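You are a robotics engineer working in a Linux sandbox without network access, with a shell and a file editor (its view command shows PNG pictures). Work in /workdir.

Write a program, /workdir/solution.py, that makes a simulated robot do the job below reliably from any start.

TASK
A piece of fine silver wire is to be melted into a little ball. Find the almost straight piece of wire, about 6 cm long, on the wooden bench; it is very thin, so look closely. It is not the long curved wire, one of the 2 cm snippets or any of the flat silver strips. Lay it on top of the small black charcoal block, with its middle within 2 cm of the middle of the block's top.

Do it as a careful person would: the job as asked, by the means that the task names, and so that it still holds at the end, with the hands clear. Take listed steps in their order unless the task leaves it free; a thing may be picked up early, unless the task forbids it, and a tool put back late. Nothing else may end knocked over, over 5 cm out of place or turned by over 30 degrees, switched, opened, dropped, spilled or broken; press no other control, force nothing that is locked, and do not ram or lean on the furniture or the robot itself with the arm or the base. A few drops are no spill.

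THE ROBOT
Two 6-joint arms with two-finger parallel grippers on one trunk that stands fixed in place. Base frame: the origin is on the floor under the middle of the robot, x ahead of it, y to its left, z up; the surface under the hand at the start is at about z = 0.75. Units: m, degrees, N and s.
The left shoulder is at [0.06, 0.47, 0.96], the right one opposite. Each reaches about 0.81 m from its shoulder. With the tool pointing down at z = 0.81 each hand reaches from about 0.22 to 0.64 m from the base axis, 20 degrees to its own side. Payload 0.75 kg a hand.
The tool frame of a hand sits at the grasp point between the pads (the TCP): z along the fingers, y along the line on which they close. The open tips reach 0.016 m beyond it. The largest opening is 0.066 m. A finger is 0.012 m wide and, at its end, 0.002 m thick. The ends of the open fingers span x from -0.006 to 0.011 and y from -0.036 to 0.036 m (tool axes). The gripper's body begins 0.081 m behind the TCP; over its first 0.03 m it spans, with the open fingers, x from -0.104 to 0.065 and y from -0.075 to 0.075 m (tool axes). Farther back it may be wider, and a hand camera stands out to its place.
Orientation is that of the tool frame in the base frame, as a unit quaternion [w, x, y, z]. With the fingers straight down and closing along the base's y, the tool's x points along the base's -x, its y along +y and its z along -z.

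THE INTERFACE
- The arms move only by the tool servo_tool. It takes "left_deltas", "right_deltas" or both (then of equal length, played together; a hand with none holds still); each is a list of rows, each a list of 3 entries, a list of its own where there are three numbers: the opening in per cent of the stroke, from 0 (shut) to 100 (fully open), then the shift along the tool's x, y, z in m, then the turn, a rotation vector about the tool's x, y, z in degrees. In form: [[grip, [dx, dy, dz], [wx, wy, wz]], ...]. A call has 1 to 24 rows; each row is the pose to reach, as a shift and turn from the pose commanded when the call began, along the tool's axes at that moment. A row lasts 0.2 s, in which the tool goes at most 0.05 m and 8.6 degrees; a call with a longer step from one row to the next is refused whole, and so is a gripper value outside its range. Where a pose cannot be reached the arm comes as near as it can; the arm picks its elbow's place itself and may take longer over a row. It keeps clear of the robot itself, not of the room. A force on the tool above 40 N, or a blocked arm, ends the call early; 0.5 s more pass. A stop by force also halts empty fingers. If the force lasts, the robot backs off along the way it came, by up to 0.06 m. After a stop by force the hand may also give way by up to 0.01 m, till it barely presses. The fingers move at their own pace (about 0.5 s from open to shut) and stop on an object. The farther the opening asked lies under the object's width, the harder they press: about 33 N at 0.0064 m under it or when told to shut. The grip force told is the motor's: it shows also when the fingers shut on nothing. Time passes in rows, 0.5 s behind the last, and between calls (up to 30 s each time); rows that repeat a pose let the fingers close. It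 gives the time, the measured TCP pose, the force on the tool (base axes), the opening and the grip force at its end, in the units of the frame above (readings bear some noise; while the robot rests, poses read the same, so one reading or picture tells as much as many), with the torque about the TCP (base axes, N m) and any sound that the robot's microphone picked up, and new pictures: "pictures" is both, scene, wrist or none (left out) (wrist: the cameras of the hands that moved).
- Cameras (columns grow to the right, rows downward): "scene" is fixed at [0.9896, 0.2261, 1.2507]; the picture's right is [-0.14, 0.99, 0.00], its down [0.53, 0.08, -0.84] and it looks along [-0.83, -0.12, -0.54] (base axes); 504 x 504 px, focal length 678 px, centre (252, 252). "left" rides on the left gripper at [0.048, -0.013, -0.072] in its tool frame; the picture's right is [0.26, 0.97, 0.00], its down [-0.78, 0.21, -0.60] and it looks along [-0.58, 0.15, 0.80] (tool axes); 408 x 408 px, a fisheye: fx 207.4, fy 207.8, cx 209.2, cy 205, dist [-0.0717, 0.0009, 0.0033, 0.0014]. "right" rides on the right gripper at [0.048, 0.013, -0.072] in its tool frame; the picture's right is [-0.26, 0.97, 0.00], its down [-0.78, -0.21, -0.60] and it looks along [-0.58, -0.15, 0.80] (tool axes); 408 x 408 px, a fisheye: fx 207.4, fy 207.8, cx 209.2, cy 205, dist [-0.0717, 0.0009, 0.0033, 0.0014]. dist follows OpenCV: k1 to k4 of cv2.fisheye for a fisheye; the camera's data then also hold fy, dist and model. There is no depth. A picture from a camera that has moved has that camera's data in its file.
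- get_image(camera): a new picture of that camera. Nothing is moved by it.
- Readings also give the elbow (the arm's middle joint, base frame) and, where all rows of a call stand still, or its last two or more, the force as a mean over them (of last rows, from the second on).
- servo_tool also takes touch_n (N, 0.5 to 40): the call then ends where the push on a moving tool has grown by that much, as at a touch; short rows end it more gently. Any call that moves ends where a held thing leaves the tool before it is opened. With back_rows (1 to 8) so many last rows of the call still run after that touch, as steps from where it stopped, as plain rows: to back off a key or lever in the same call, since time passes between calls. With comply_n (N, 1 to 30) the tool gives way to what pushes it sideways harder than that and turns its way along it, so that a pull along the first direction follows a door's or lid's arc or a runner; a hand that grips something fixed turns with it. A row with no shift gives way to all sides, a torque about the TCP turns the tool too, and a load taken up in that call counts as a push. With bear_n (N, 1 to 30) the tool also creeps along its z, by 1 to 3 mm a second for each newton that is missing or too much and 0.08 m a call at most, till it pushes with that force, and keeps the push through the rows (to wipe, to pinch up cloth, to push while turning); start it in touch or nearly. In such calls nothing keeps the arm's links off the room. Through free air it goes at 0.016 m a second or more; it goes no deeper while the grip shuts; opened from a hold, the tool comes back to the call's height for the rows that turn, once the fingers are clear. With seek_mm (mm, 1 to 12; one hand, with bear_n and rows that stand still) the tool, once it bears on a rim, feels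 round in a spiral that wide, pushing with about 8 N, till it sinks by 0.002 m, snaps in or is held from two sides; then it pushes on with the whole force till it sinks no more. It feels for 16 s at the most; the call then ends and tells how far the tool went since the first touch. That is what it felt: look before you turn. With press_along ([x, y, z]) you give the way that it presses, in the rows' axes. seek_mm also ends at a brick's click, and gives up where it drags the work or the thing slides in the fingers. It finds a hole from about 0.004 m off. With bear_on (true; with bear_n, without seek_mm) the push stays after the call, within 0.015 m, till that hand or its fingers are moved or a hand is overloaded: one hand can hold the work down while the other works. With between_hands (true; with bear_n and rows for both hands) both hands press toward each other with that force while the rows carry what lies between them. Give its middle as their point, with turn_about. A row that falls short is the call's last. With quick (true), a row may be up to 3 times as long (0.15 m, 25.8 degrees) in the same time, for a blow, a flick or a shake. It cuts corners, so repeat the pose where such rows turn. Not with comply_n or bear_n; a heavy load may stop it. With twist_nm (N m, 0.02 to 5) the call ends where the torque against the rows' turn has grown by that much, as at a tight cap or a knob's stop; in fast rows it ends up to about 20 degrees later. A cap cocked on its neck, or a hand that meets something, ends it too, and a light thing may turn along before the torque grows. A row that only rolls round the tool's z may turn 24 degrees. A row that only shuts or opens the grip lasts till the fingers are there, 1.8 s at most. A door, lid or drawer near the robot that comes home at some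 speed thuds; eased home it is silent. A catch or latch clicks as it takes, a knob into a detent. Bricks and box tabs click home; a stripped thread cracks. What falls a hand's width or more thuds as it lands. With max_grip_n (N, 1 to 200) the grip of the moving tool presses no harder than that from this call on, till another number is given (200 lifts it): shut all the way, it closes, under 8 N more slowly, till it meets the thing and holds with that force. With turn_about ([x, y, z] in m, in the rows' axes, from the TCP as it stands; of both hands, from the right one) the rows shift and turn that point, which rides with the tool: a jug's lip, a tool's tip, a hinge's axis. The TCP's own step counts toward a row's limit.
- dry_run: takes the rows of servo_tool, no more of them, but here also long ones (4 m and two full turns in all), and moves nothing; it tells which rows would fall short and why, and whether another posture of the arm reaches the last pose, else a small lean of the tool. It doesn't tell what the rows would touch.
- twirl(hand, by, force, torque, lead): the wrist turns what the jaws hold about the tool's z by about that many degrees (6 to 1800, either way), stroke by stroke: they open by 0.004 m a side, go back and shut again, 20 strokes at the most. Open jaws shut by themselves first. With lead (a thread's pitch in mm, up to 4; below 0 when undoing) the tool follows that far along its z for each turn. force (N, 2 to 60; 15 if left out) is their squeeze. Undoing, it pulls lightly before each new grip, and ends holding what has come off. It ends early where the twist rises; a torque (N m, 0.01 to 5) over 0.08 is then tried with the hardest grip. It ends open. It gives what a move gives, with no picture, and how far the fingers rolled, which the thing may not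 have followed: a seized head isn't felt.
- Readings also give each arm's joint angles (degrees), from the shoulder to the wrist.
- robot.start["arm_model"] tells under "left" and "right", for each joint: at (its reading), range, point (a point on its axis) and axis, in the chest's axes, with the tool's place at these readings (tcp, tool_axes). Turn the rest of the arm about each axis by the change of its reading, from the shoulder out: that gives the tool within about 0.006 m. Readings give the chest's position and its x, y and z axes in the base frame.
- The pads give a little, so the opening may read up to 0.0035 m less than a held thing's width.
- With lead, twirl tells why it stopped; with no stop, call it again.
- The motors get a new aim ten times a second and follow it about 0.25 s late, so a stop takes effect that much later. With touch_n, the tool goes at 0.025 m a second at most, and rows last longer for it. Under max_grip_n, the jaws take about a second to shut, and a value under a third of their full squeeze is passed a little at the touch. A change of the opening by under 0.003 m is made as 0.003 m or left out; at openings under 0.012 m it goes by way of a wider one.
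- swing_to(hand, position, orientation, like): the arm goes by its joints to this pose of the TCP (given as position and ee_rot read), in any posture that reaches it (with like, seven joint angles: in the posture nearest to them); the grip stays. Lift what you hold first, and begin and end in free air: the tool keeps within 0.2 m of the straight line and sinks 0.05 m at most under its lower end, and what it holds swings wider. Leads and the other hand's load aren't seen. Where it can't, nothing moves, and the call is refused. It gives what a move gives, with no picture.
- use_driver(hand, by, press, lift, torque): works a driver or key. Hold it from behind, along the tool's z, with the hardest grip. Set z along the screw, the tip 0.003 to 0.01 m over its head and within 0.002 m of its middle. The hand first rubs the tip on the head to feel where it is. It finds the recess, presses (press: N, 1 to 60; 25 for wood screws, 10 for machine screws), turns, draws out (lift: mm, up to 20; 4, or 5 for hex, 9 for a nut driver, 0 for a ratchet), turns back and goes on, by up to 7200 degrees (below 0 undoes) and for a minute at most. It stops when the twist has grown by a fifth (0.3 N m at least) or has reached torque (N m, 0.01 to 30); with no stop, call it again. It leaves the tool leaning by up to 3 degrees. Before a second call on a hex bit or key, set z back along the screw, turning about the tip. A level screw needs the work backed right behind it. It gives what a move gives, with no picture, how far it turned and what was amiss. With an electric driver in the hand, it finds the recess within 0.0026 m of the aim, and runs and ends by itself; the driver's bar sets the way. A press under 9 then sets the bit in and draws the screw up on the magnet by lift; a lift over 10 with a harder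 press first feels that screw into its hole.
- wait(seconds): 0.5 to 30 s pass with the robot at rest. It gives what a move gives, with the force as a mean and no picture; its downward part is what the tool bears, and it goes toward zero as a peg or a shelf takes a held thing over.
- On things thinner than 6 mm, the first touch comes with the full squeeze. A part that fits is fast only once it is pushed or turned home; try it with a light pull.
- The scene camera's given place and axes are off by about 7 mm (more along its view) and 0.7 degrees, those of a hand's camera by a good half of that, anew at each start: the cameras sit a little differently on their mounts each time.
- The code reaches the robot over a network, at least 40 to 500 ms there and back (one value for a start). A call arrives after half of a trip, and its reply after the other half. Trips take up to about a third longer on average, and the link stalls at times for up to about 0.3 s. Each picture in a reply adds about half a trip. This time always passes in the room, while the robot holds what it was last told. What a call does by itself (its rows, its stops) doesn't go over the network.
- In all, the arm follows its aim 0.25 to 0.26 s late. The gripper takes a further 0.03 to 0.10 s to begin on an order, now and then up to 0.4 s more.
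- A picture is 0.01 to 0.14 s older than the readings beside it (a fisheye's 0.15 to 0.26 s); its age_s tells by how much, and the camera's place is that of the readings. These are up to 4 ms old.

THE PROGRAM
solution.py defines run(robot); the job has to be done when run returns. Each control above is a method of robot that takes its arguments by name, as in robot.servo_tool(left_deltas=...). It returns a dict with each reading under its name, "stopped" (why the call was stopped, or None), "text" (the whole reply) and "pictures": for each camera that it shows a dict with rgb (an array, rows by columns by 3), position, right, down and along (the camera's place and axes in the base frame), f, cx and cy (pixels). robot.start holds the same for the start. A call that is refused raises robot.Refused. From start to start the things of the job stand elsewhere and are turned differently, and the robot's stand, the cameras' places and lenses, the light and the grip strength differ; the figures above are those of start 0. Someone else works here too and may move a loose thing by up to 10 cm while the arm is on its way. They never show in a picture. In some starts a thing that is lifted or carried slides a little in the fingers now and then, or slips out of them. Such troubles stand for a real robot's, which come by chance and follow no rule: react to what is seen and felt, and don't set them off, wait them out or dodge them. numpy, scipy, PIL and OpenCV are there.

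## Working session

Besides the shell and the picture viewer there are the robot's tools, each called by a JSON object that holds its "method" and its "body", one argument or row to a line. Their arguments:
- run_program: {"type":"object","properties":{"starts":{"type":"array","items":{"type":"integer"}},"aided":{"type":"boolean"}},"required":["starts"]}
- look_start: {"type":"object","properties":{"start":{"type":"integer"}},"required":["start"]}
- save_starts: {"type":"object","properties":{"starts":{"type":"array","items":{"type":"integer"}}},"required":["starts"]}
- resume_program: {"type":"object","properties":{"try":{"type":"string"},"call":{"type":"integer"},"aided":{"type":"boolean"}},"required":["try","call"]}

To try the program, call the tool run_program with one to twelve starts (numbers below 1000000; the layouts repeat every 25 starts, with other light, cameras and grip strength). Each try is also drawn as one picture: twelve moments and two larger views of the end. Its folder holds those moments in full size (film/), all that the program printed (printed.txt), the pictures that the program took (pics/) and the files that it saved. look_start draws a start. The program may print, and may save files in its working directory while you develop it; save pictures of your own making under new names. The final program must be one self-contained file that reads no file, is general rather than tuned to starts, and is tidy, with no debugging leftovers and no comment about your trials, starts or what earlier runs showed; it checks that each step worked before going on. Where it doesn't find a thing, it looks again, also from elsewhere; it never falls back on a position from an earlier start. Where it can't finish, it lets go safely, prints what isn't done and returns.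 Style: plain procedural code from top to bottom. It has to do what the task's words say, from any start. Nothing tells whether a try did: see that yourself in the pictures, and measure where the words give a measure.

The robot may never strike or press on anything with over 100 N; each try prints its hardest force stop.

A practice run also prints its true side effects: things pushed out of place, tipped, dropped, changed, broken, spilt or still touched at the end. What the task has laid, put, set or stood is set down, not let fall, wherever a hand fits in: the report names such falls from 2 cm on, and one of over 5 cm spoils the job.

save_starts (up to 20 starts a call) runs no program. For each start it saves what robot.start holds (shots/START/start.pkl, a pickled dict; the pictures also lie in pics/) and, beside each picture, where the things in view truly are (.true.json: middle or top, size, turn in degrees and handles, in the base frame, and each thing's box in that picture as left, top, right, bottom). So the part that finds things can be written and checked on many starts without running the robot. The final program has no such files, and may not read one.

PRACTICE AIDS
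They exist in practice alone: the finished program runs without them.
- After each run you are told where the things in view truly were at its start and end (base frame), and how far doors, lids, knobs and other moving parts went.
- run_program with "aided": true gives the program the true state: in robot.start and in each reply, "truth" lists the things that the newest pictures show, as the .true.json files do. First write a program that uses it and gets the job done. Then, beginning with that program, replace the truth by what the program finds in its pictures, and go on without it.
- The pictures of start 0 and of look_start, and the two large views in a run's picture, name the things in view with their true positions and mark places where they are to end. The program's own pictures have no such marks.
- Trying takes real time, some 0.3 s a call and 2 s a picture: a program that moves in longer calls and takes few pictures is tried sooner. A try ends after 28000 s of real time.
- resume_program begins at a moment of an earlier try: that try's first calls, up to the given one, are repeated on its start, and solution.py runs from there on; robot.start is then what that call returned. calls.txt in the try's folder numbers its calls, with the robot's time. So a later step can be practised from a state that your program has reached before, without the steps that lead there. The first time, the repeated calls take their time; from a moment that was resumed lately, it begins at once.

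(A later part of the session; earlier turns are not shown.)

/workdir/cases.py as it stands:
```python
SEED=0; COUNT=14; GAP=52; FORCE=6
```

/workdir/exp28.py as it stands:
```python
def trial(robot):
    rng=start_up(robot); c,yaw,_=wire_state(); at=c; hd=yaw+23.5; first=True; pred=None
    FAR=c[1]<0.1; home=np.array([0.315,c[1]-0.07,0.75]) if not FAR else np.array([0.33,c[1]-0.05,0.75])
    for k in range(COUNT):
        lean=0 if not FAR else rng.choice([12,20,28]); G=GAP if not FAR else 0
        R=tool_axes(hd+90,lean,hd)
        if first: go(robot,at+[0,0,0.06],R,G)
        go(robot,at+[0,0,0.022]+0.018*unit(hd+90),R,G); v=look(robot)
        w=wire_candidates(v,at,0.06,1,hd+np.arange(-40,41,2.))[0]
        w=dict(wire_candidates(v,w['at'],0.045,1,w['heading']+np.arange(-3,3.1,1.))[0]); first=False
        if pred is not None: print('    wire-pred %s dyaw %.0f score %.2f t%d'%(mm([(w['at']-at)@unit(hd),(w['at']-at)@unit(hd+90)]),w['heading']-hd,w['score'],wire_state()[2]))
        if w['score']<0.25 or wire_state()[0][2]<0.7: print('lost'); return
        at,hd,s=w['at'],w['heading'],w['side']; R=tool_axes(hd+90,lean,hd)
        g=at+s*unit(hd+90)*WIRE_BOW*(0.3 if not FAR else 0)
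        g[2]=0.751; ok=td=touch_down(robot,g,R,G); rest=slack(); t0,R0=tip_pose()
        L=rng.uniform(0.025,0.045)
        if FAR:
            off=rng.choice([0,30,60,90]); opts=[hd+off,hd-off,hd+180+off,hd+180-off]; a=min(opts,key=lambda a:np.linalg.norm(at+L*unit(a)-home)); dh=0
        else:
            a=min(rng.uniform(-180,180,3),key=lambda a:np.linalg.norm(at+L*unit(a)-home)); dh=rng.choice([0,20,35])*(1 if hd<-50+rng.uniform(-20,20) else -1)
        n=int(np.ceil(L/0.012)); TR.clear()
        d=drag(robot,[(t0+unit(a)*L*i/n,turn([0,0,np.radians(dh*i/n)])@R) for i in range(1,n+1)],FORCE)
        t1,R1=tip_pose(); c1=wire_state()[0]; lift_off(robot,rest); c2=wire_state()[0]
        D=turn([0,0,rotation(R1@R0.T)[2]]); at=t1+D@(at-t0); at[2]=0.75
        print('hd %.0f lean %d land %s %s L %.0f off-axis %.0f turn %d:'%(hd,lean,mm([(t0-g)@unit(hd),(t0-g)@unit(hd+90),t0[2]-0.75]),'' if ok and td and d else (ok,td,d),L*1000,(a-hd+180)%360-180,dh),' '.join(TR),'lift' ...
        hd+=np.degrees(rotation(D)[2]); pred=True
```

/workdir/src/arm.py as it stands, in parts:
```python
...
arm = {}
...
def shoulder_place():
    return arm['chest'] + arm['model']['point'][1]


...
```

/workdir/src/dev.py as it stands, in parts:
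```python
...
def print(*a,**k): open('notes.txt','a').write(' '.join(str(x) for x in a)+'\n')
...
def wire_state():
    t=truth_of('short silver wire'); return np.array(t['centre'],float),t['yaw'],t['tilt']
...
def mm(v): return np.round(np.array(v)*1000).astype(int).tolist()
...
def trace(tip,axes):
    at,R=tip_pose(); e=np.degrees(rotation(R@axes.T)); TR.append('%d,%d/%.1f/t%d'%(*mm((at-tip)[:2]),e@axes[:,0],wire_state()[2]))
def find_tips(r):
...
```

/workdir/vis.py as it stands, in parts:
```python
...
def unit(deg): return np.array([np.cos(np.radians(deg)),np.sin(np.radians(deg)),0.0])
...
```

```bash
cd /workdir; for s in 7 57 3 53; do echo == $s; cat runs/038_start$s/notes.txt; done
```

```text
== 7
hd -68 lean 0 land [2, 0, 1]  L 43 off-axis -42 turn 20: -2,-1/-0.1/t4 -1,0/-0.3/t5 0,1/0.0/t4 0,0/0.0/t5 lift [0, 0] up 12
    wire-pred [-1, 3] dyaw -1 score 0.91 t0
hd -48 lean 0 land [0, 1, 1]  L 29 off-axis 18 turn 0: -5,3/-0.6/t1 -1,2/-0.7/t1 -1,1/-0.4/t1 lift [-1, 2] up 14
    wire-pred [-3, -1] dyaw -2 score 0.94 t0
hd -50 lean 0 land [1, 1, 1]  L 26 off-axis -90 turn -35: -4,2/-0.4/t6 -1,1/-0.2/t5 -1,0/-0.1/t4 lift [-1, 1] up 12
    wire-pred [0, 2] dyaw 2 score 0.87 t0
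hd -83 lean 0 land [-2, -1, 1]  L 32 off-axis -71 turn 20: 0,2/-0.8/t11 3,2/-0.2/t6 -1,0/-0.1/t5 lift [-1, 1] up 11
    wire-pred [-3, -3] dyaw 1 score 0.86 t0
hd -62 lean 0 land [1, 1, 0]  L 36 off-axis 98 turn 20: 0,3/-0.6/t1 2,3/-0.5/t0 2,-1/-0.0/t1 -1,-2/-0.0/t1 lift [0, 1] up 10
    wire-pred [0, -1] dyaw 0 score 0.89 t0
hd -42 lean 0 land [-3, 1, 1]  L 29 off-axis -92 turn -20: 1,2/-0.4/t9 -1,2/-0.2/t7 0,2/-0.4/t8 lift [-1, 1] up 13
    wire-pred [-5, 1] dyaw 0 score 0.91 t0
hd -62 lean 0 land [-1, -1, 0]  L 26 off-axis 136 turn 20: -2,-2/-0.5/t3 1,0/0.1/t1 0,0/-0.2/t1 lift [0, 0] up 9
    wire-pred [1, -1] dyaw 0 score 0.89 t0
hd -42 lean 0 land [1, -1, 1]  L 34 off-axis -84 turn 0: -3,2/-0.4/t7 -2,3/-0.8/t10 -1,1/-0.5/t8 lift [-1, 1] up 14
    wire-pred [-2, 0] dyaw 4 score 0.91 t0
hd -38 lean 0 land [1, 1, 1]  L 45 off-axis 113 turn -35: 1,-1/0.3/t1 2,-1/0.2/t1 0,0/0.3/t0 1,1/0.2/t0 lift [0, 0] up 11
    wire-pred [3, 0] dyaw 4 score 0.89 t0
hd -70 lean 0 land [-1, -2, 1]  L 33 off-axis -47 turn 0: -3,1/-0.5/t8 -1,4/-0.5/t8 -3,0/-0.2/t5 lift [-1, 0] up 14
    wire-pred [-2, -1] dyaw 0 score 0.88 t0
hd -71 lean 0 land [-3, -1, 2]  L 28 off-axis 91 turn 0: 0,3/-0.7/t1 0,4/-0.5/t1 -2,2/-0.5/t1 lift [0, 0] up 13
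    wire-pred [-3, -4] dyaw 2 score 0.87 t0
hd -69 lean 0 land [-3, -2, 1]  L 29 off-axis 43 turn 20: -3,3/-0.7/t2 -2,3/-0.8/t2 -1,1/-0.2/t3 lift [-2, 2] up 14
    wire-pred [-5, -1] dyaw -2 score 0.93 t0
hd -51 lean 0 land [0, 1, 1]  L 29 off-axis -69 turn 0: -1,1/-0.3/t7 -1,1/-0.4/t7 0,1/-0.0/t5 lift [-1, 0] up 12
    wire-pred [-1, -3] dyaw 4 score 0.90 t0
hd -47 lean 0 land [2, -1, 1]  L 40 off-axis 58 turn -20: 2,2/-0.2/t1 0,1/-0.2/t0 0,1/0.2/t1 0,0/-0.2/t1 lift [0, 1] up 12
== 57
hd -66 lean 0 land [-1, 0, 0]  L 36 off-axis -58 turn 0: -4,-2/-0.1/t1 -2,2/-0.3/t2 -2,0/-0.3/t3 -1,1/-0.3/t2 lift [-2, 0] up 12
    wire-pred [-1, 1] dyaw -1 score 0.89 t0
hd -67 lean 0 land [1, 1, -1]  L 27 off-axis -88 turn 35: -3,-1/-0.6/t3 -1,-1/-0.3/t0 -1,-1/-0.4/t0 lift [0, 0] up 10
    wire-pred [-2, 2] dyaw 0 score 0.88 t0
hd -32 lean 0 land [-1, -2, -1]  L 26 off-axis -46 turn -35: 0,0/-0.4/t4 0,-1/-0.3/t4 0,0/0.1/t1 lift [0, 0] up 11
    wire-pred [2, 0] dyaw 1 score 0.85 t0
hd -65 lean 0 land [-1, 1, 0]  L 36 off-axis 39 turn 0: -3,3/-0.6/t1 -2,2/-0.7/t1 0,1/-0.2/t1 0,1/-0.1/t0 lift [-1, 1] up 12
    wire-pred [-2, -1] dyaw 0 score 0.82 t0
hd -66 lean 0 land [-2, 1, -1]  L 39 off-axis -103 turn 20: 1,-1/-0.1/t1 1,-1/-0.2/t0 0,0/-0.2/t1 1,0/-0.2/t0 lift [0, -1] up 8
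    wire-pred [-2, 2] dyaw -3 score 0.83 t0
hd -49 lean 0 land [-1, 1, -1]  L 32 off-axis 64 turn 35: 2,1/-0.1/t0 1,1/-0.0/t0 0,0/-0.1/t0 lift [0, 0] up 12
    wire-pred [-3, -1] dyaw -3 score 0.86 t0
hd -17 lean 0 land [-1, 1, -1]  L 39 off-axis 103 turn 0: 1,-3/0.2/t1 1,-1/0.1/t1 0,-1/0.1/t1 0,0/0.0/t1 lift [1, -1] up 9
    wire-pred [1, -2] dyaw 2 score 0.87 t0
hd -15 lean 0 land [0, 2, -2]  L 31 off-axis -124 turn 0: 0,0/-0.2/t1 -2,0/-0.5/t1 -2,1/-0.3/t0 lift [-2, 0] up 10
    wire-pred [0, 1] dyaw -1 score 0.87 t0
hd -16 lean 0 land [0, 0, -1]  L 35 off-axis 78 turn -20: 1,2/-0.6/t0 0,2/-0.2/t1 0,2/-0.2/t1 lift [0, 2] up 10
    wire-pred [-1, -2] dyaw 1 score 0.86 t0
hd -35 lean 0 land [-1, -1, -1]  L 25 off-axis -152 turn 0: -1,-1/-0.2/t2 0,-1/-0.2/t2 -1,0/-0.1/t1 lift [0, 0] up 8
    wire-pred [-1, 1] dyaw 0 score 0.84 t0
hd -35 lean 0 land [-3, 1, -1]  L 26 off-axis -146 turn -35: 0,0/-0.4/t5 0,-1/-0.2/t5 -1,0/0.4/t1 lift [-1, 1] up 9
    wire-pred [7, 2] dyaw -2 score 0.53 t0
hd -72 lean 0 land [-3, -1, 0]  L 26 off-axis 2 turn 20: -4,5/-1.3/t0 -1,2/-0.5/t0 0,1/-0.3/t0 lift [0, 1] up 10
    wire-pred [-4, 2] dyaw -4 score 0.79 t0
hd -56 lean 0 land [-2, 0, 0]  L 37 off-axis 102 turn 0: 1,3/-0.7/t1 0,0/-0.2/t1 0,2/-0.2/t1 0,0/-0.3/t1 lift [0, 2] up 11
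    wire-pred [-6, -2] dyaw 0 score 0.88 t0
hd -56 lean 0 land [-3, -1, 0]  L 27 off-axis -2 turn 0: -4,6/-1.5/t7 -2,2/-0.7/t5 0,0/0.1/t0 lift [-1, 2] up 11
== 3
hd -66 lean 20 land [1, -1, 1]  L 33 off-axis -60 turn 0: 0,2/-0.2/t180 3,5/-0.2/t180 0,1/-0.4/t180 lift [0, 0] up 12
    wire-pred [-19, 26] dyaw 2 score 0.52 t180
hd -65 lean 12 land [0, 1, 1]  L 33 off-axis -30 turn 0: 1,4/-0.5/t179 0,0/-0.3/t179 0,0/-0.3/t179 lift [-1, 2] up 12
    wire-pred [0, 1] dyaw -4 score 0.80 t180
hd -69 lean 12 land [0, -1, 1]  L 39 off-axis -30 turn 0: 0,2/0.2/t179 -1,1/-0.4/t179 0,0/-0.3/t179 0,0/-0.3/t179 lift [-1, 1] up 12
    wire-pred [-3, 2] dyaw 0 score 0.80 t180
hd -69 lean 20 land [-1, 0, 2]  L 39 off-axis 120 turn 0: -4,-1/0.2/t176 -10,-7/0.5/t180 -10,-6/-0.0/t180 -4,-2/-0.5/t180 lift [0, 0] up 6
    wire-pred [18, -29] dyaw 1 score 0.84 t180
hd -69 lean 12 land [4, 0, 1]  L 45 off-axis -180 turn 0: -1,0/0.7/t178 -1,-2/0.2/t175 0,-1/-0.1/t175 -1,0/-0.2/t177 lift [1, -1] up 8
    wire-pred [6, 1] dyaw -5 score 0.79 t180
hd -74 lean 12 land [1, -1, 1]  L 31 off-axis 0 turn 0: 1,1/0.2/t176 0,-1/0.2/t177 1,0/0.2/t176 lift [0, 0] up 12
    wire-pred [-1, 0] dyaw -2 score 0.83 t180
hd -76 lean 28 land [-2, -1, 1]  L 44 off-axis -180 turn 0: 0,0/0.3/t176 1,-2/-0.1/t177 0,0/0.0/t174 0,-1/-0.1/t178 lift [0, 0] up 6
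    wire-pred [18, 0] dyaw 2 score 0.86 t180
hd -74 lean 20 land [3, 1, 1]  L 41 off-axis 60 turn 0: -5,0/-0.2/t180 -5,0/-0.6/t180 0,1/-0.2/t180 0,0/-0.1/t180 lift [0, 0] up 14
    wire-pred [-20, -35] dyaw -2 score 0.82 t180
hd -76 lean 12 land [-2, 2, 1]  L 30 off-axis 60 turn 0: -3,2/-0.5/t0 -4,2/-0.7/t0 -1,0/-0.4/t0 lift [0, 0] up 13
    wire-pred [-12, -23] dyaw 3 score 0.80 t0
hd -74 lean 28 land [2, -1, 2]  L 35 off-axis 60 turn 0: 0,-1/0.3/t1 1,1/0.1/t1 0,0/0.1/t0 lift [0, 0] up 12
    wire-pred [3, -1] dyaw -17 score 0.67 t0
hd -91 lean 20 land [1, 1, 1]  L 33 off-axis -30 turn 0: 1,1/0.6/t5 1,0/0.1/t0 5,4/-0.3/t0 lift [0, 0] up 13
    wire-pred [-18, 11] dyaw 1 score 0.80 t0
hd -90 lean 28 land [2, 1, 2]  L 42 off-axis -90 turn 0: 2,1/0.4/t116 9,2/0.4/t0 12,4/0.4/t0 6,3/-0.2/t0 lift [0, 0] up 6
    wire-pred [-18, -51] dyaw 4 score 0.27 t0
hd -86 lean 28 land [-2, -1, 1]  L 31 off-axis 30 turn 0: -4,5/-0.6/t0 -2,3/-0.6/t0 -1,1/-0.3/t0 lift [0, 0] up 17
    wire-pred [22, 11] dyaw -2 score 0.34 t0
hd -88 lean 28 land [-2, 1, 0]  L 35 off-axis 120 turn 0: -10,-6/0.5/t0 -13,-5/-0.1/t0 -3,1/-0.4/t0 lift [0, 0] up 11
== 53
hd -66 lean 12 land [-1, -2, 1]  L 33 off-axis -90 turn 0: 4,3/0.1/t115 8,4/0.1/t180 11,6/-0.1/t180 lift [0, 0] up 8
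    wire-pred [-1, 14] dyaw 4 score 0.77 t180
hd -61 lean 20 land [3, 1, 1]  L 38 off-axis -30 turn 0: 2,-1/0.6/t179 1,-1/0.3/t179 1,0/-0.1/t179 0,0/-0.2/t179 lift [0, -1] up 11
    wire-pred [1, 1] dyaw 1 score 0.86 t180
hd -60 lean 12 land [1, 1, 1]  L 34 off-axis 0 turn 0: 1,1/-0.1/t177 0,1/-0.1/t177 1,0/-0.1/t177 lift [0, 0] up 10
    wire-pred [-3, 0] dyaw 0 score 0.84 t180
hd -61 lean 20 land [0, -1, 1]  L 40 off-axis -180 turn 0: 1,-2/0.6/t175 1,-1/0.3/t177 1,-1/0.3/t177 1,-1/0.3/t177 lift [2, -2] up 5
    wire-pred [8, 0] dyaw -1 score 0.79 t180
hd -61 lean 20 land [2, 1, 0]  L 25 off-axis -90 turn 0: -1,0/0.2/t180 0,0/0.1/t179 1,0/0.1/t180 lift [0, -1] up 10
    wire-pred [1, 2] dyaw 1 score 0.76 t180
hd -60 lean 28 land [0, 1, 1]  L 39 off-axis 0 turn 0: 0,0/-0.0/t178 0,0/0.1/t178 0,0/0.2/t178 0,0/0.2/t178 lift [0, 0] up 13
    wire-pred [0, 0] dyaw -2 score 0.80 t180
hd -62 lean 28 land [-1, 0, 1]  L 31 off-axis 120 turn 0: -4,-4/0.8/t64 -7,-8/1.0/t0 -10,-9/0.3/t0 lift [0, 0] up 0
    wire-pred [12, -12] dyaw 4 score 0.79 t0
hd -59 lean 12 land [3, 2, 1]  L 26 off-axis 90 turn 0: -2,1/-0.0/t0 0,-1/-0.2/t1 -3,-1/0.2/t1 lift [1, 0] up 7
    wire-pred [2, 0] dyaw -3 score 0.72 t0
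hd -63 lean 28 land [4, 0, 1]  L 45 off-axis -180 turn 0: 2,-3/1.0/t5 2,-3/0.6/t5 1,-1/0.1/t4 0,-1/0.1/t3 lift [0, -1] up 5
    wire-pred [17, 1] dyaw 1 score 0.82 t0
hd -62 lean 12 land [0, 0, 1]  L 39 off-axis -180 turn 0: 0,0/0.1/t4 0,-2/0.6/t5 0,-1/0.3/t4 0,-1/-0.3/t4 lift [0, 0] up 7
    wire-pred [-1, 0] dyaw -1 score 0.68 t0
hd -62 lean 12 land [-1, 0, 0]  L 33 off-axis -30 turn 0: 1,3/-0.3/t13 0,0/-0.1/t115 1,4/-0.7/t180 lift [0, 0] up 14
    wire-pred [-13, 10] dyaw 1 score 0.78 t180
hd -61 lean 12 land [0, -1, 0]  L 45 off-axis 0 turn 0: -1,1/-0.1/t178 0,0/-0.1/t177 0,-1/0.1/t177 0,0/0.1/t177 lift [0, 0] up 11
    wire-pred [-4, 0] dyaw 0 score 0.86 t180
hd -61 lean 12 land [7, 0, 17] (False, False, True) L 28 off-axis -150 turn 0: -2,3/-0.0/t179 5,-1/0.8/t179 8,-5/2.4/t178 lift [5, -10] up 8
    wire-pred [22, 3] dyaw 0 score 0.73 t180
hd -61 lean 12 land [-1, 2, 0]  L 42 off-axis -120 turn 0: 4,4/-0.1/t179 3,3/-0.3/t179 -1,2/-0.5/t179 0,1/-0.1/t179 lift [-1, 1] up 8
```

```bash
cd /workdir; python3 - <<'E'
s=open('exp28.py').read()
s=s.replace("FAR=c[1]<0.1; home=np.array([0.315,c[1]-0.07,0.75]) if not FAR else np.array([0.33,c[1]-0.05,0.75])","FAR=False; home=np.array([0.33,-0.05,0.75]); rad=lambda p:np.linalg.norm((p-arm['shift']-shoulder_place())[:2])")
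s=s.replace("key=lambda a:np.linalg.norm(at+L*unit(a)-home)); dh=rng","key=lambda a:np.linalg.norm(at+L*unit(a)-home)+10*max(rad(at+L*unit(a))-0.597,0)); L=max(l for l in np.linspace(0.002,L,20) if l<0.003 or rad(at+l*unit(a))<0.598); dh=rng")
s=s.replace("rng.uniform(-180,180,3)","rng.uniform(-180,180,5)")
s=s.replace("print('hd %.0f lean","print('r %.3f-%.3f'%(rad(t0),rad(t1)),'hd %.0f lean")
s=s.replace("0.018*unit(hd+90),R,G)","0.018*unit(hd+90)-unit(-62)*max(rad(at+0.018*unit(hd+90))-0.585,0),R,G)")
open('exp28.py','w').write(s)
s=open('src/dev.py').read()
s=s.replace("'%d,%d/%.1f/t%d'%(*mm((at-tip)[:2]),e@axes[:,0],wire_state()[2])","'%d,%d/%.1f/t%d/F%d'%(*mm((at-tip)[:2]),e@axes[:,0],wire_state()[2],np.linalg.norm(arm['reply']['left_contact_force']))")
open('src/dev.py','w').write(s)
E
cat vis.py src/arm.py src/dev.py cases.py exp28.py > solution.py
```

```text
(no output)
```

{"method": "run_program", "body": {
  "starts": [3,53],
  "aided": true
}}

```text
start 3: the program ran to its end; ended at 294 s after 173 calls; force stops 1, the hardest at 40 N; side effects: none; picture: runs/039_start3/film.png
truly, at the start (base frame, m): short silver wire middle [0.345, -0.005, 0.75], turned -90.0 degrees; charcoal block middle [0.613, 0.098, 0.76], turned 179.0 degrees; silver bezel strip middle [0.328, 0.204, 0.751], turned -90.0 degrees; long silver offcut middle [0.38, 0.231, 0.75], turned -90.0 degrees; first silver bezel strip bend middle [0.336, 0.186, 0.75], turned to 0.0 degrees (shut 0.0, open 80.0); short silver offcut middle [0.394, 0.228, 0.75], turned -90.0 degrees; second silver bezel strip bend middle [0.345, 0.17, 0.75], turned to 0.0 degrees (shut 0.0, open 80.0); brass tweezers middle [0.44, 0.221, 0.755], turned 46.0 degrees; third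 silver bezel strip bend middle [0.352, 0.154, 0.751], turned to 0.0 degrees (shut 0.0, open 80.0); brass tweezers arm middle [0.439, 0.227, 0.755], turned to -0.0 degrees (shut 0.0, open 4.0); fourth silver bezel strip bend middle [0.358, 0.141, 0.752], turned to 0.0 degrees (shut 0.0, open 80.0); soldering pick middle [0.434, 0.177, 0.754], turned 43.0 degrees; silver star plate middle [0.464, 0.143, 0.75], turned -90.0 degrees; silver star plate middle [0.487, 0.176, 0.75], turned -90.0 degrees; torch igniter button middle [0.585, -0.075, 0.897], slid to -0.0 (shut 0.0, open 0.005); torch gas knob middle [0.585, -0.1, 0.875], turned to 0.0 degrees (shut 0.0, open 120.0)
truly, at the end (base frame, m): short silver wire middle [0.353, -0.024, 0.752], turned -43.0 degrees; charcoal block middle [0.613, 0.098, 0.76], turned 179.0 degrees; fourth silver bezel strip bend middle [0.358, 0.141, 0.752], turned to 0.0 degrees (shut 0.0, open 80.0); third silver bezel strip bend middle [0.352, 0.154, 0.751], turned to 0.0 degrees (shut 0.0, open 80.0); silver star plate middle [0.47, 0.115, 0.75], turned -90.0 degrees; second silver bezel strip bend middle [0.345, 0.17, 0.75], turned to 0.0 degrees (shut 0.0, open 80.0); soldering pick middle [0.434, 0.177, 0.754], turned 43.0 degrees; silver star plate middle [0.464, 0.143, 0.75], turned -90.0 degrees; first silver bezel strip bend middle [0.336, 0.186, 0.75], turned to 0.0 degrees (shut 0.0, open 80.0); silver bezel strip middle [0.328, 0.204, 0.751], turned -90.0 degrees; narrow silver ring middle [0.515, -0.18, 0.756], turned -90.0 degrees; silver star plate middle [0.487, 0.176, 0.75], turned -90.0 degrees; brass tweezers middle [0.44, 0.221, 0.755], turned 46.0 degrees; butane blowtorch middle [0.585, -0.059, 0.821], turned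 -90.0 degrees; short silver offcut middle [0.394, 0.228, 0.75], turned -90.0 degrees; long silver offcut middle [0.38, 0.231, 0.75], turned -90.0 degrees
truly, parts that move: first silver bezel strip bend turns from 0 (shut) to 80 (open) degrees: 0 at the start, 0 to 0 on the way, 0 at the end; second silver bezel strip bend turns from 0 (shut) to 80 (open) degrees: 0 at the start, 0 to 0 on the way, 0 at the end; third silver bezel strip bend turns from 0 (shut) to 80 (open) degrees: 0 at the start, 0 to 0 on the way, 0 at the end; brass tweezers arm turns from 0 (shut) to 4 (open) degrees: -0 at the start, -0 to -0 on the way, -0 at the end; fourth silver bezel strip bend turns from 0 (shut) to 80 (open) degrees: 0 at the start, 0 to 0 on the way, 0 at the end; torch igniter button slides from 0 (shut) to 5 (open) mm: -0 at the start, -0 to -0 on the way, -0 at the end; torch gas knob turns from 0 (shut) to 120 (open) degrees: 0 at the start, 0 to 0 on the way, 0 at the end; third hand jaw turns from 0 (shut) to 10 (open) degrees: -0 at the start, -0 to -0 on the way, -0 at the end

start 53: the program ran to its end; ended at 276 s after 170 calls; force stops 0; side effects: none; picture: runs/039_start53/film.png
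truly, at the start (base frame, m): charcoal block middle [0.613, 0.098, 0.76], turned 179.0 degrees; first silver bezel strip bend middle [0.336, 0.186, 0.75], turned to 0.0 degrees (shut 0.0, open 80.0); second silver bezel strip bend middle [0.345, 0.17, 0.75], turned to 0.0 degrees (shut 0.0, open 80.0); third silver bezel strip bend middle [0.352, 0.154, 0.751], turned to 0.0 degrees (shut 0.0, open 80.0); silver bezel strip middle [0.328, 0.204, 0.751], turned -90.0 degrees; fourth silver bezel strip bend middle [0.358, 0.141, 0.752], turned to 0.0 degrees (shut 0.0, open 80.0); long silver offcut middle [0.38, 0.231, 0.75], turned -90.0 degrees; soldering pick middle [0.434, 0.177, 0.754], turned 43.0 degrees; short silver offcut middle [0.394, 0.228, 0.75], turned -90.0 degrees; brass tweezers middle [0.44, 0.221, 0.755], turned 46.0 degrees; brass tweezers arm middle [0.439, 0.227, 0.755], turned to -0.0 degrees (shut 0.0, open 4.0); silver star plate middle [0.464, 0.143, 0.75], turned -90.0 degrees; thin silver offcut middle [0.447, 0.086, 0.75], turned -90.0 degrees; torch igniter button middle [0.585, -0.075, 0.897], slid to -0.0 (shut 0.0, open 0.005); silver star plate middle [0.47, 0.115, 0.75], turned -90.0 degrees; silver star plate middle [0.487, 0.176, 0.75], turned -90.0 degrees
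truly, at the end (base frame, m): short silver wire middle [0.305, -0.035, 0.75], turned -97.0 degrees; charcoal block middle [0.613, 0.098, 0.76], turned 179.0 degrees; thin silver offcut middle [0.447, 0.086, 0.75], turned -90.0 degrees; fourth silver bezel strip bend middle [0.358, 0.141, 0.752], turned to 0.0 degrees (shut 0.0, open 80.0); third silver bezel strip bend middle [0.352, 0.154, 0.751], turned to 0.0 degrees (shut 0.0, open 80.0); silver star plate middle [0.47, 0.115, 0.75], turned -90.0 degrees; second silver bezel strip bend middle [0.345, 0.17, 0.75], turned to 0.0 degrees (shut 0.0, open 80.0); soldering pick middle [0.434, 0.177, 0.754], turned 43.0 degrees; narrow silver ring middle [0.515, -0.18, 0.756], turned -90.0 degrees; silver star plate middle [0.464, 0.143, 0.75], turned -90.0 degrees; first silver bezel strip bend middle [0.336, 0.186, 0.75], turned to 0.0 degrees (shut 0.0, open 80.0); blackened silver ring middle [0.51, -0.212, 0.757], turned -90.0 degrees; silver bezel strip middle [0.328, 0.204, 0.751], turned -90.0 degrees; butane blowtorch middle [0.585, -0.059, 0.821], turned -90.0 degrees; steel bench block middle [0.35, -0.3, 0.76], turned -86.0 degrees; wide silver ring middle [0.56, -0.18, 0.76], turned -90.0 degrees
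truly, parts that move: first silver bezel strip bend turns from 0 (shut) to 80 (open) degrees: 0 at the start, 0 to 0 on the way, 0 at the end; second silver bezel strip bend turns from 0 (shut) to 80 (open) degrees: 0 at the start, 0 to 0 on the way, 0 at the end; third silver bezel strip bend turns from 0 (shut) to 80 (open) degrees: 0 at the start, 0 to 0 on the way, 0 at the end; fourth silver bezel strip bend turns from 0 (shut) to 80 (open) degrees: 0 at the start, 0 to 0 on the way, 0 at the end; brass tweezers arm turns from 0 (shut) to 4 (open) degrees: -0 at the start, -0 to -0 on the way, -0 at the end; torch igniter button slides from 0 (shut) to 5 (open) mm: -0 at the start, -0 to -0 on the way, -0 at the end; third hand jaw turns from 0 (shut) to 10 (open) degrees: -0 at the start, -0 to -0 on the way, -0 at the end; torch gas knob turns from 0 (shut) to 120 (open) degrees: 0 at the start, 0 to 0 on the way, 0 at the end
```

```bash
cd /workdir; for s in 3 53; do echo == $s; cat runs/039_start$s/notes.txt; done
```

```text
== 3
r 0.555-0.595 hd -66 lean 0 land [1, -2, 2]  L 42 off-axis -10 turn 0: -1,1/-0.4/t3/F28 -2,1/-0.5/t4/F30 -1,0/0.3/t0/F32 0,0/0.2/t1/F32 lift [-1, 1] up 15
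    wire-pred [-6, 2] dyaw -6 score 0.87 t0
r 0.591-0.567 hd -72 lean 0 land [2, -1, 2]  L 30 off-axis -133 turn 0: 1,3/-0.1/t1/F31 2,1/0.2/t0/F30 0,0/-0.2/t3/F29 lift [-1, -1] up 10
    wire-pred [2, 0] dyaw -1 score 0.85 t0
r 0.569-0.590 hd -72 lean 0 land [3, 2, 2]  L 41 off-axis -54 turn 35: 1,-2/-0.1/t0/F18 0,0/-0.0/t0/F16 0,-1/0.3/t2/F29 1,-1/-0.2/t0/F15 lift [0, -1] up 13
    wire-pred [-2, 2] dyaw -1 score 0.81 t0
r 0.589-0.596 hd -38 lean 0 land [0, -2, 2]  L 34 off-axis 49 turn -35: 0,0/0.5/t0/F30 -1,-1/0.4/t0/F32 -4,0/0.5/t0/F21 lift [0, 1] up 12
    wire-pred [0, -1] dyaw 3 score 0.86 t0
r 0.594-0.568 hd -67 lean 0 land [0, -1, 2]  L 26 off-axis 170 turn 20: -4,3/-0.6/t4/F31 -4,0/-0.2/t1/F31 -1,0/-0.2/t0/F29 lift [-1, 0] up 9
    wire-pred [5, -2] dyaw -5 score 0.88 t0
r 0.576-0.589 hd -52 lean 0 land [1, -2, 2]  L 40 off-axis -83 turn 20: 2,-2/0.2/t0/F19 0,0/-0.2/t3/F23 2,-1/0.2/t0/F30 0,-1/-0.2/t3/F20 lift [1, -2] up 11
    wire-pred [2, 0] dyaw -1 score 0.80 t0
r 0.589-0.581 hd -33 lean 0 land [-2, -1, 2]  L 40 off-axis 66 turn 0: -6,0/-0.2/t1/F20 -3,1/-0.4/t0/F15 -3,-1/-0.0/t1/F28 1,4/-0.2/t0/F11 lift [-1, 2] up 12
    wire-pred [-5, -3] dyaw -5 score 0.87 t0
r 0.580-0.592 hd -37 lean 0 land [0, -1, 2]  L 39 off-axis -104 turn -20: 2,2/-0.3/t5/F29 1,0/-0.2/t5/F21 -3,-2/0.1/t3/F31 1,-2/0.3/t2/F32 lift [0, 0] up 7
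    wire-pred [3, 3] dyaw 4 score 0.82 t0
r 0.590-0.573 hd -53 lean 0 land [0, 1, 2]  L 27 off-axis 116 turn 35: -4,1/-0.5/t2/F31 -4,-1/-0.3/t0/F27 -2,0/-0.9/t2/F24 lift [0, 0] up 10
    wire-pred [-1, 2] dyaw -1 score 0.79 t0
r 0.575-0.593 hd -19 lean 0 land [-1, -1, 2]  L 44 off-axis -113 turn 0: 2,-1/0.1/t4/F29 1,-1/0.1/t3/F19 3,1/-0.2/t77/F19 4,2/-0.0/t180/F33 lift [0, 0] up 10
    wire-pred [3, 24] dyaw 12 score 0.81 t180
r 0.579-0.566 hd -7 lean 0 land [2, -1, 2]  L 44 off-axis 48 turn -35: -4,1/0.0/t179/F27 -2,0/0.5/t179/F20 -2,1/0.3/t180/F11 1,2/0.5/t179/F12 lift [1, 1] up 13
    wire-pred [-3, 1] dyaw 1 score 0.77 t180
r 0.563-0.594 hd -41 lean 0 land [2, -2, 2]  L 41 off-axis -49 turn -35: 2,1/0.2/t179/F25 1,0/0.1/t178/F30 1,0/-0.0/t178/F33 1,6/0.2/t178/F32 lift [-2, 6] up 9
    wire-pred [24, -27] dyaw -17 score 0.30 t180
STOPPED stopped in row 2 (left hand): the force on the tool passed its limit a
r 0.593-0.571 hd -89 lean 0 land [-31, 24, 1] (False, False, True) L 41 off-axis 150 turn 0: -6,-8/1.8/t180/F34 -8,-9/1.3/t180/F32 -6,-3/0.2/t180/F30 -7,-4/0.2/t180/F32 lift [0, 0] up 12
    wire-pred [-4, 3] dyaw 21 score 0.59 t180
r 0.581-0.565 hd -72 lean 0 land [1, 0, 1]  L 34 off-axis 127 turn 35: -4,2/-0.5/t177/F29 -3,-1/-0.5/t177/F27 -3,-1/-0.9/t69/F28 lift [0, 1] up 8
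== 53
r 0.553-0.551 hd -66 lean 0 land [-1, 0, 1]  L 31 off-axis -87 turn 0: 2,2/-0.1/t1/F10 0,1/-0.2/t2/F16 -2,-1/-0.2/t2/F10 lift [-1, 0] up 7
    wire-pred [-1, -1] dyaw -1 score 0.82 t0
r 0.551-0.589 hd -67 lean 0 land [0, 0, 1]  L 40 off-axis -15 turn 0: 1,1/-0.2/t2/F27 1,0/0.0/t1/F30 1,-1/0.1/t1/F31 0,-1/0.1/t1/F32 lift [1, -1] up 8
    wire-pred [0, 1] dyaw -1 score 0.81 t0
r 0.591-0.590 hd -68 lean 0 land [2, -1, 0]  L 45 off-axis 97 turn 0: -7,-4/0.3/t0/F26 0,1/0.0/t0/F21 3,1/-0.2/t1/F19 -3,-2/0.1/t1/F31 lift [1, -1] up 8
    wire-pred [2, 0] dyaw 8 score 0.80 t0
r 0.593-0.576 hd -60 lean 0 land [2, 0, 1]  L 29 off-axis 128 turn -20: -3,1/-0.1/t1/F30 -2,-1/0.2/t1/F31 -2,-1/0.1/t1/F16 lift [1, 0] up 9
    wire-pred [3, -1] dyaw 0 score 0.83 t0
r 0.577-0.542 hd -80 lean 0 land [0, 1, 1]  L 41 off-axis 173 turn 0: -2,-1/0.1/t0/F26 -1,-1/0.1/t0/F29 -1,0/0.1/t0/F28 0,0/-0.1/t1/F26 lift [0, 0] up 9
    wire-pred [2, 0] dyaw 0 score 0.78 t0
r 0.544-0.569 hd -80 lean 0 land [0, 0, 1]  L 38 off-axis -25 turn 0: -1,1/-0.1/t2/F24 0,1/-0.3/t2/F26 0,0/0.1/t0/F27 0,0/-0.1/t1/F28 lift [0, 1] up 13
    wire-pred [-3, 0] dyaw -2 score 0.75 t0
r 0.566-0.586 hd -82 lean 0 land [0, 1, 1]  L 26 off-axis 59 turn 20: -3,0/-0.5/t0/F29 0,1/-0.0/t0/F32 -1,0/-0.1/t0/F10 lift [-1, 2] up 7
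    wire-pred [-2, 1] dyaw 2 score 0.75 t0
r 0.584-0.586 hd -60 lean 0 land [0, 1, 0]  L 25 off-axis -85 turn 20: 0,2/-0.2/t2/F13 1,0/-0.1/t2/F30 3,2/-0.1/t1/F12 lift [-1, -1] up 10
    wire-pred [0, 1] dyaw 0 score 0.88 t0
r 0.587-0.568 hd -40 lean 0 land [3, 0, 1]  L 33 off-axis -147 turn 20: 2,3/0.1/t1/F31 2,1/0.2/t0/F30 1,0/-0.2/t3/F27 lift [0, 0] up 10
    wire-pred [2, 1] dyaw -3 score 0.69 t0
r 0.569-0.594 hd -23 lean 0 land [0, -1, 1]  L 34 off-axis -5 turn -35: 0,0/0.4/t0/F31 0,-1/0.2/t0/F19 -5,1/0.7/t1/F32 lift [-1, 2] up 13
    wire-pred [-3, -2] dyaw 5 score 0.86 t0
r 0.591-0.589 hd -50 lean 0 land [1, 1, 0]  L 26 off-axis -108 turn -35: 11,5/0.0/t180/F34 10,5/-0.5/t180/F30 -10,-6/-0.3/t179/F21 lift [1, -1] up 10
    wire-pred [10, -2] dyaw -7 score 0.68 t180
r 0.584-0.540 hd -92 lean 0 land [-11, -6, 0] (False, False, True) L 44 off-axis -151 turn 20: -4,3/-0.7/t178/F32 -3,0/-0.0/t179/F31 -2,-1/0.0/t179/F27 -2,0/-0.0/t179/F28 lift [-3, 3] up 7
    wire-pred [-1, 0] dyaw -1 score 0.72 t180
r 0.535-0.563 hd -73 lean 0 land [-16, -3, 10] (False, False, True) L 31 off-axis 45 turn 0: 5,-4/0.8/t180/F21 6,-4/2.0/t180/F25 0,-3/0.9/t180/F38 lift [0, 0] up 19
    wire-pred [-27, -21] dyaw 2 score 0.66 t180
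r 0.548-0.578 hd -72 lean 0 land [-1, 1, 0]  L 40 off-axis 47 turn 0: -4,2/-0.4/t144/F26 -5,1/-0.6/t0/F23 -3,-1/-0.2/t0/F32 -2,0/0.0/t0/F33 lift [0, 0] up 11
```

```bash
cd /workdir; ls; echo; cat src/arm.py
```

```text
agg.py
cases.py
exp1.py
exp10.py
exp11.py
exp12.py
exp13.py
exp14.py
exp15.py
exp16.py
exp17.py
exp18.py
exp19.py
exp2.py
exp20.py
exp21.py
exp22.py
exp23.py
exp24.py
exp25.py
exp26.py
exp27.py
exp28.py
exp3.py
exp4.py
exp5.py
exp6.py
exp7.py
exp8.py
exp9.py
exp_common.py
exp_h.py
exp_j.py
exp_k.py
pics
runs
shots
show.sh
solution.py
src
start0
t_arm.py
t_life.py
t_probe.py
t_scan.py
t_scan2.py
t_scan3.py
t_scan4.py
t_scan5.py
t_tips.py
tmp
tools.py
vis.py



# ---------------------------------------------------------------- the left arm

JOINTS = [0, 1, 3, 4, 5, 6]
DEAD_BAND = np.array([0.3, 2.4, 0.7, 0.5, 0.7, 0.5])
SHOULDER = np.eye(6)[1]
PRESS = 6
arm = {}


def read_pose(reply, hand='left'):
    w, x, y, z = reply[hand + '_ee_rot']
    return np.array(reply[hand + '_position'], float), Rotation.from_quat([x, y, z, w]).as_matrix()


def tool_axes(heading, lean=0.0, toward=None):
    """Fingers down, closing across the heading; a lean points them toward the heading or another bearing."""
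    tilt = turn(-np.radians(lean) * unit((heading if toward is None else toward) + 90))
    return tilt @ turn([0, 0, np.radians(heading)]) @ np.diag([-1.0, 1.0, -1.0])


def forward(angles):
    """Tool position, tool axes and Jacobian (per degree) at these joint angles."""
    model = arm['model']
    axes, origin, links = np.eye(3), np.zeros(3), []
    for joint, angle in zip(JOINTS, angles):
        axis = np.array(model['axis'][joint]) / np.linalg.norm(model['axis'][joint])
        point = np.array(model['point'][joint])
        links.append((axes @ axis, axes @ point + origin))
        bend = turn(axis * np.radians(angle - model['at'][joint]))
        origin = origin + axes @ (point - bend @ point)
        axes = axes @ bend
    tcp = axes @ np.array(model['tcp']) + origin
    jacobian = np.radians([np.r_[np.cross(axis, tcp - point), axis] for axis, point in links]).T
    return tcp + arm['chest'], axes @ Rotation.from_matrix(np.array(model['tool_axes']).T).as_matrix(), jacobian


def inverse(position, axes, angles):
    angles = np.array(angles, float)
    for _ in range(25):
        at, turned, jacobian = forward(angles)
        step = np.linalg.solve(jacobian, np.r_[position - at, rotation(axes @ turned.T)])
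        angles += step * min(1, 20 / (np.abs(step).max() + 1e-9))
        if np.abs(step).max() < 1e-4:
            break
    return angles


def joints():
    return inverse(*read_pose(arm['reply']), np.array(arm['reply']['left_joint angles'])[JOINTS])


def command_joints():
    return inverse(*arm['command'], joints())


def tip_pose():
    """Where the middle of the fingertips truly is, and the tool's true axes."""
    position, axes = read_pose(arm['reply'])
    return position + axes @ arm['tip'] + arm['shift'], arm['twist'] @ axes


def joints_for(tip, axes):
    axes = arm['twist'].T @ axes
    position = np.array(tip) - arm['shift'] - axes @ arm['tip']
    wrist = position - 0.2 * axes[:, 2] - shoulder_place()
    waist = -bearing(wrist)
    roll = (waist + bearing(-axes[:, 0]) + 180) % 360 - 180
    return inverse(position, axes, [waist, 30, 95, 0, 55, roll])


def shoulder_place():
    return arm['chest'] + arm['model']['point'][1]


def play(robot, poses, **options):
    """Sends (grip, position, axes) rows, and keeps track of the pose that is commanded."""
    for first in range(0, len(poses), 24):
        position, axes = arm['command']
        part = poses[first:first + 24]
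        rows = [[grip, list(axes.T @ (at - position)), list(np.degrees(rotation(axes.T @ turned)))]
                for grip, at, turned in part]
        arm['reply'] = robot.servo_tool(left_deltas=rows, **options)
        arm['command'], arm['grip'] = part[-1][1:], part[-1][0]
        if arm['reply']['stopped']:
            arm['command'] = read_pose(arm['reply'])
            return False
    return True


def move_joints(robot, angles, grip, step=0.03, hold=1, **options):
    start = command_joints()
    position, axes = arm['command']
    at, turned, _ = forward(angles)
    count = int(np.ceil(max(np.linalg.norm(at - position) / step, np.linalg.norm(rotation(turned @ axes.T)) / 0.11, 1)))
    poses = [(grip,) + forward(start + (angles - start) * min(1, (i + 1) / count))[:2] for i in range(count + hold)]
    return play(robot, poses, **options)


def steer(robot, goal, grip, **options):
    """One move to these joint angles, with each joint's sag and friction allowed for."""
    before = joints()
    way = np.sign(goal - before)
    moving = np.abs(goal - before) > [0.06, 0.12, 0.12, 0.18, 0.18, 0.36]
    angles = np.where(moving, goal + arm['sag'] + way * DEAD_BAND / 2, command_joints())
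    free = move_joints(robot, angles, grip, **options)
    if free:
        arm['sag'] += np.where(moving, np.clip(0.75 * (goal - joints()), -1.5, 1.5), 0)
    return free


def go(robot, tip, axes, grip, **options):
    return steer(robot, joints_for(tip, axes), grip, **options)


def settle(robot, goal, grip, within=0.0012, **options):
    """Repeats the move till the fingertips are there."""
    position, axes, _ = forward(goal)
    for _ in range(6):
        if not steer(robot, goal, grip, **options):
            return False
        at, turned = read_pose(arm['reply'])
        miss = np.abs((at - position) * [1, 1, 0.6]).max()
        if miss < within and np.abs(rotation(turned @ axes.T)).max() < 8 * within:
            return True
    return miss < 3 * within


def pressing(force):
    return dict(bear_n=force, press_along=list(arm['command'][1].T @ [0, 0, -1.0]))


def touch_down(robot, tip, axes, grip):
    """Lands the fingertips there: the last millimetres by the shoulder alone, which keeps them from drifting."""
    goal = joints_for(tip, axes)
    if not settle(robot, goal - 0.7 * SHOULDER, grip, step=0.008):
        return False
    angles = command_joints()
    angles[1] = goal[1] + arm['sag'][1] + DEAD_BAND[1] / 2 + 0.8
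    if not move_joints(robot, angles, grip, step=0.005):
        return False
    return play(robot, [(grip,) + arm['command']] * 4, **pressing(PRESS)) and tip_pose()[0][2] < BENCH_Z + 0.005


def drag_lead(way):
    """How far the command must run ahead of fingertips that slide this way: shift and turn."""
    outward = unit(bearing(tip_pose()[0] - shoulder_place()))
    sideways = np.cross([0, 0, 1], outward)
    inward = (1 - np.clip(way @ outward / 0.3, -1, 1)) / 2
    return np.r_[-0.008 * inward * outward + 0.009 * (way @ sideways) * sideways,
                 np.radians(1.3 * inward * sideways + 0.55 * (way @ sideways) * outward)]


def slide_command(robot, change, count, **options):
    position, axes = arm['command']
    tip = position + axes @ arm['tip']
    poses = []
    for share in np.r_[np.arange(1, count + 1) / count, 1]:
        turned = turn(change[3:] * share) @ axes
        poses.append((arm['grip'], tip + change[:3] * share - turned @ arm['tip'], turned))
    return play(robot, poses, **options)


def drag(robot, path, force):
    """Slides the pressing fingertips through the (tip, axes) poses of the path, then takes the pull off them."""
    lead, last = np.zeros(6), tip_pose()
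    for tip, axes in path:
        at, turned = tip_pose()
        ahead = np.r_[(tip - last[0]) * [1, 1, 0], rotation(axes @ last[1].T)]
        behind = np.r_[(last[0] - at) * [1, 1, 0], rotation(last[1] @ turned.T)]
        way = ahead[:3] + behind[:3]
        wanted = drag_lead(way / max(np.linalg.norm(way), 0.003))
        change = ahead + 0.6 * behind + wanted - lead
        count = int(np.ceil(max(np.linalg.norm(change[:3]) / 0.003, np.linalg.norm(change[3:]) / 0.04, 1)))
        if not slide_command(robot, change, count, **pressing(force)):
            return False
        lead, last = wanted, (tip, axes)
        trace(tip, axes)
    return True


def slack():
    """How the command differs from the measured pose: shift of the fingertips over the bench, and turn."""
    (position, axes), (at, turned) = arm['command'], read_pose(arm['reply'])
    return np.r_[(position + axes @ arm['tip'] - at - turned @ arm['tip']) * [1, 1, 0], rotation(axes @ turned.T)]


def lift_off(robot, rest):
    """Takes the pull off the fingertips, then raises them by the shoulder alone, so that nothing is dragged."""
    slide_command(robot, rest - slack(), 2, **pressing(3))
    arm['command'] = np.r_[arm['command'][0][:2], read_pose(arm['reply'])[0][2]], arm['command'][1]
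    free = move_joints(robot, command_joints() - 4 * SHOULDER, arm['grip'], step=0.008)
    angles = command_joints()
    lag = joints()[1] + arm['sag'][1] - DEAD_BAND[1] / 2 - angles[1]
    arm['command'] = arm['command'][0] + [0, 0, lag * forward(angles)[2][2, 1]], arm['command'][1]
    return free
```

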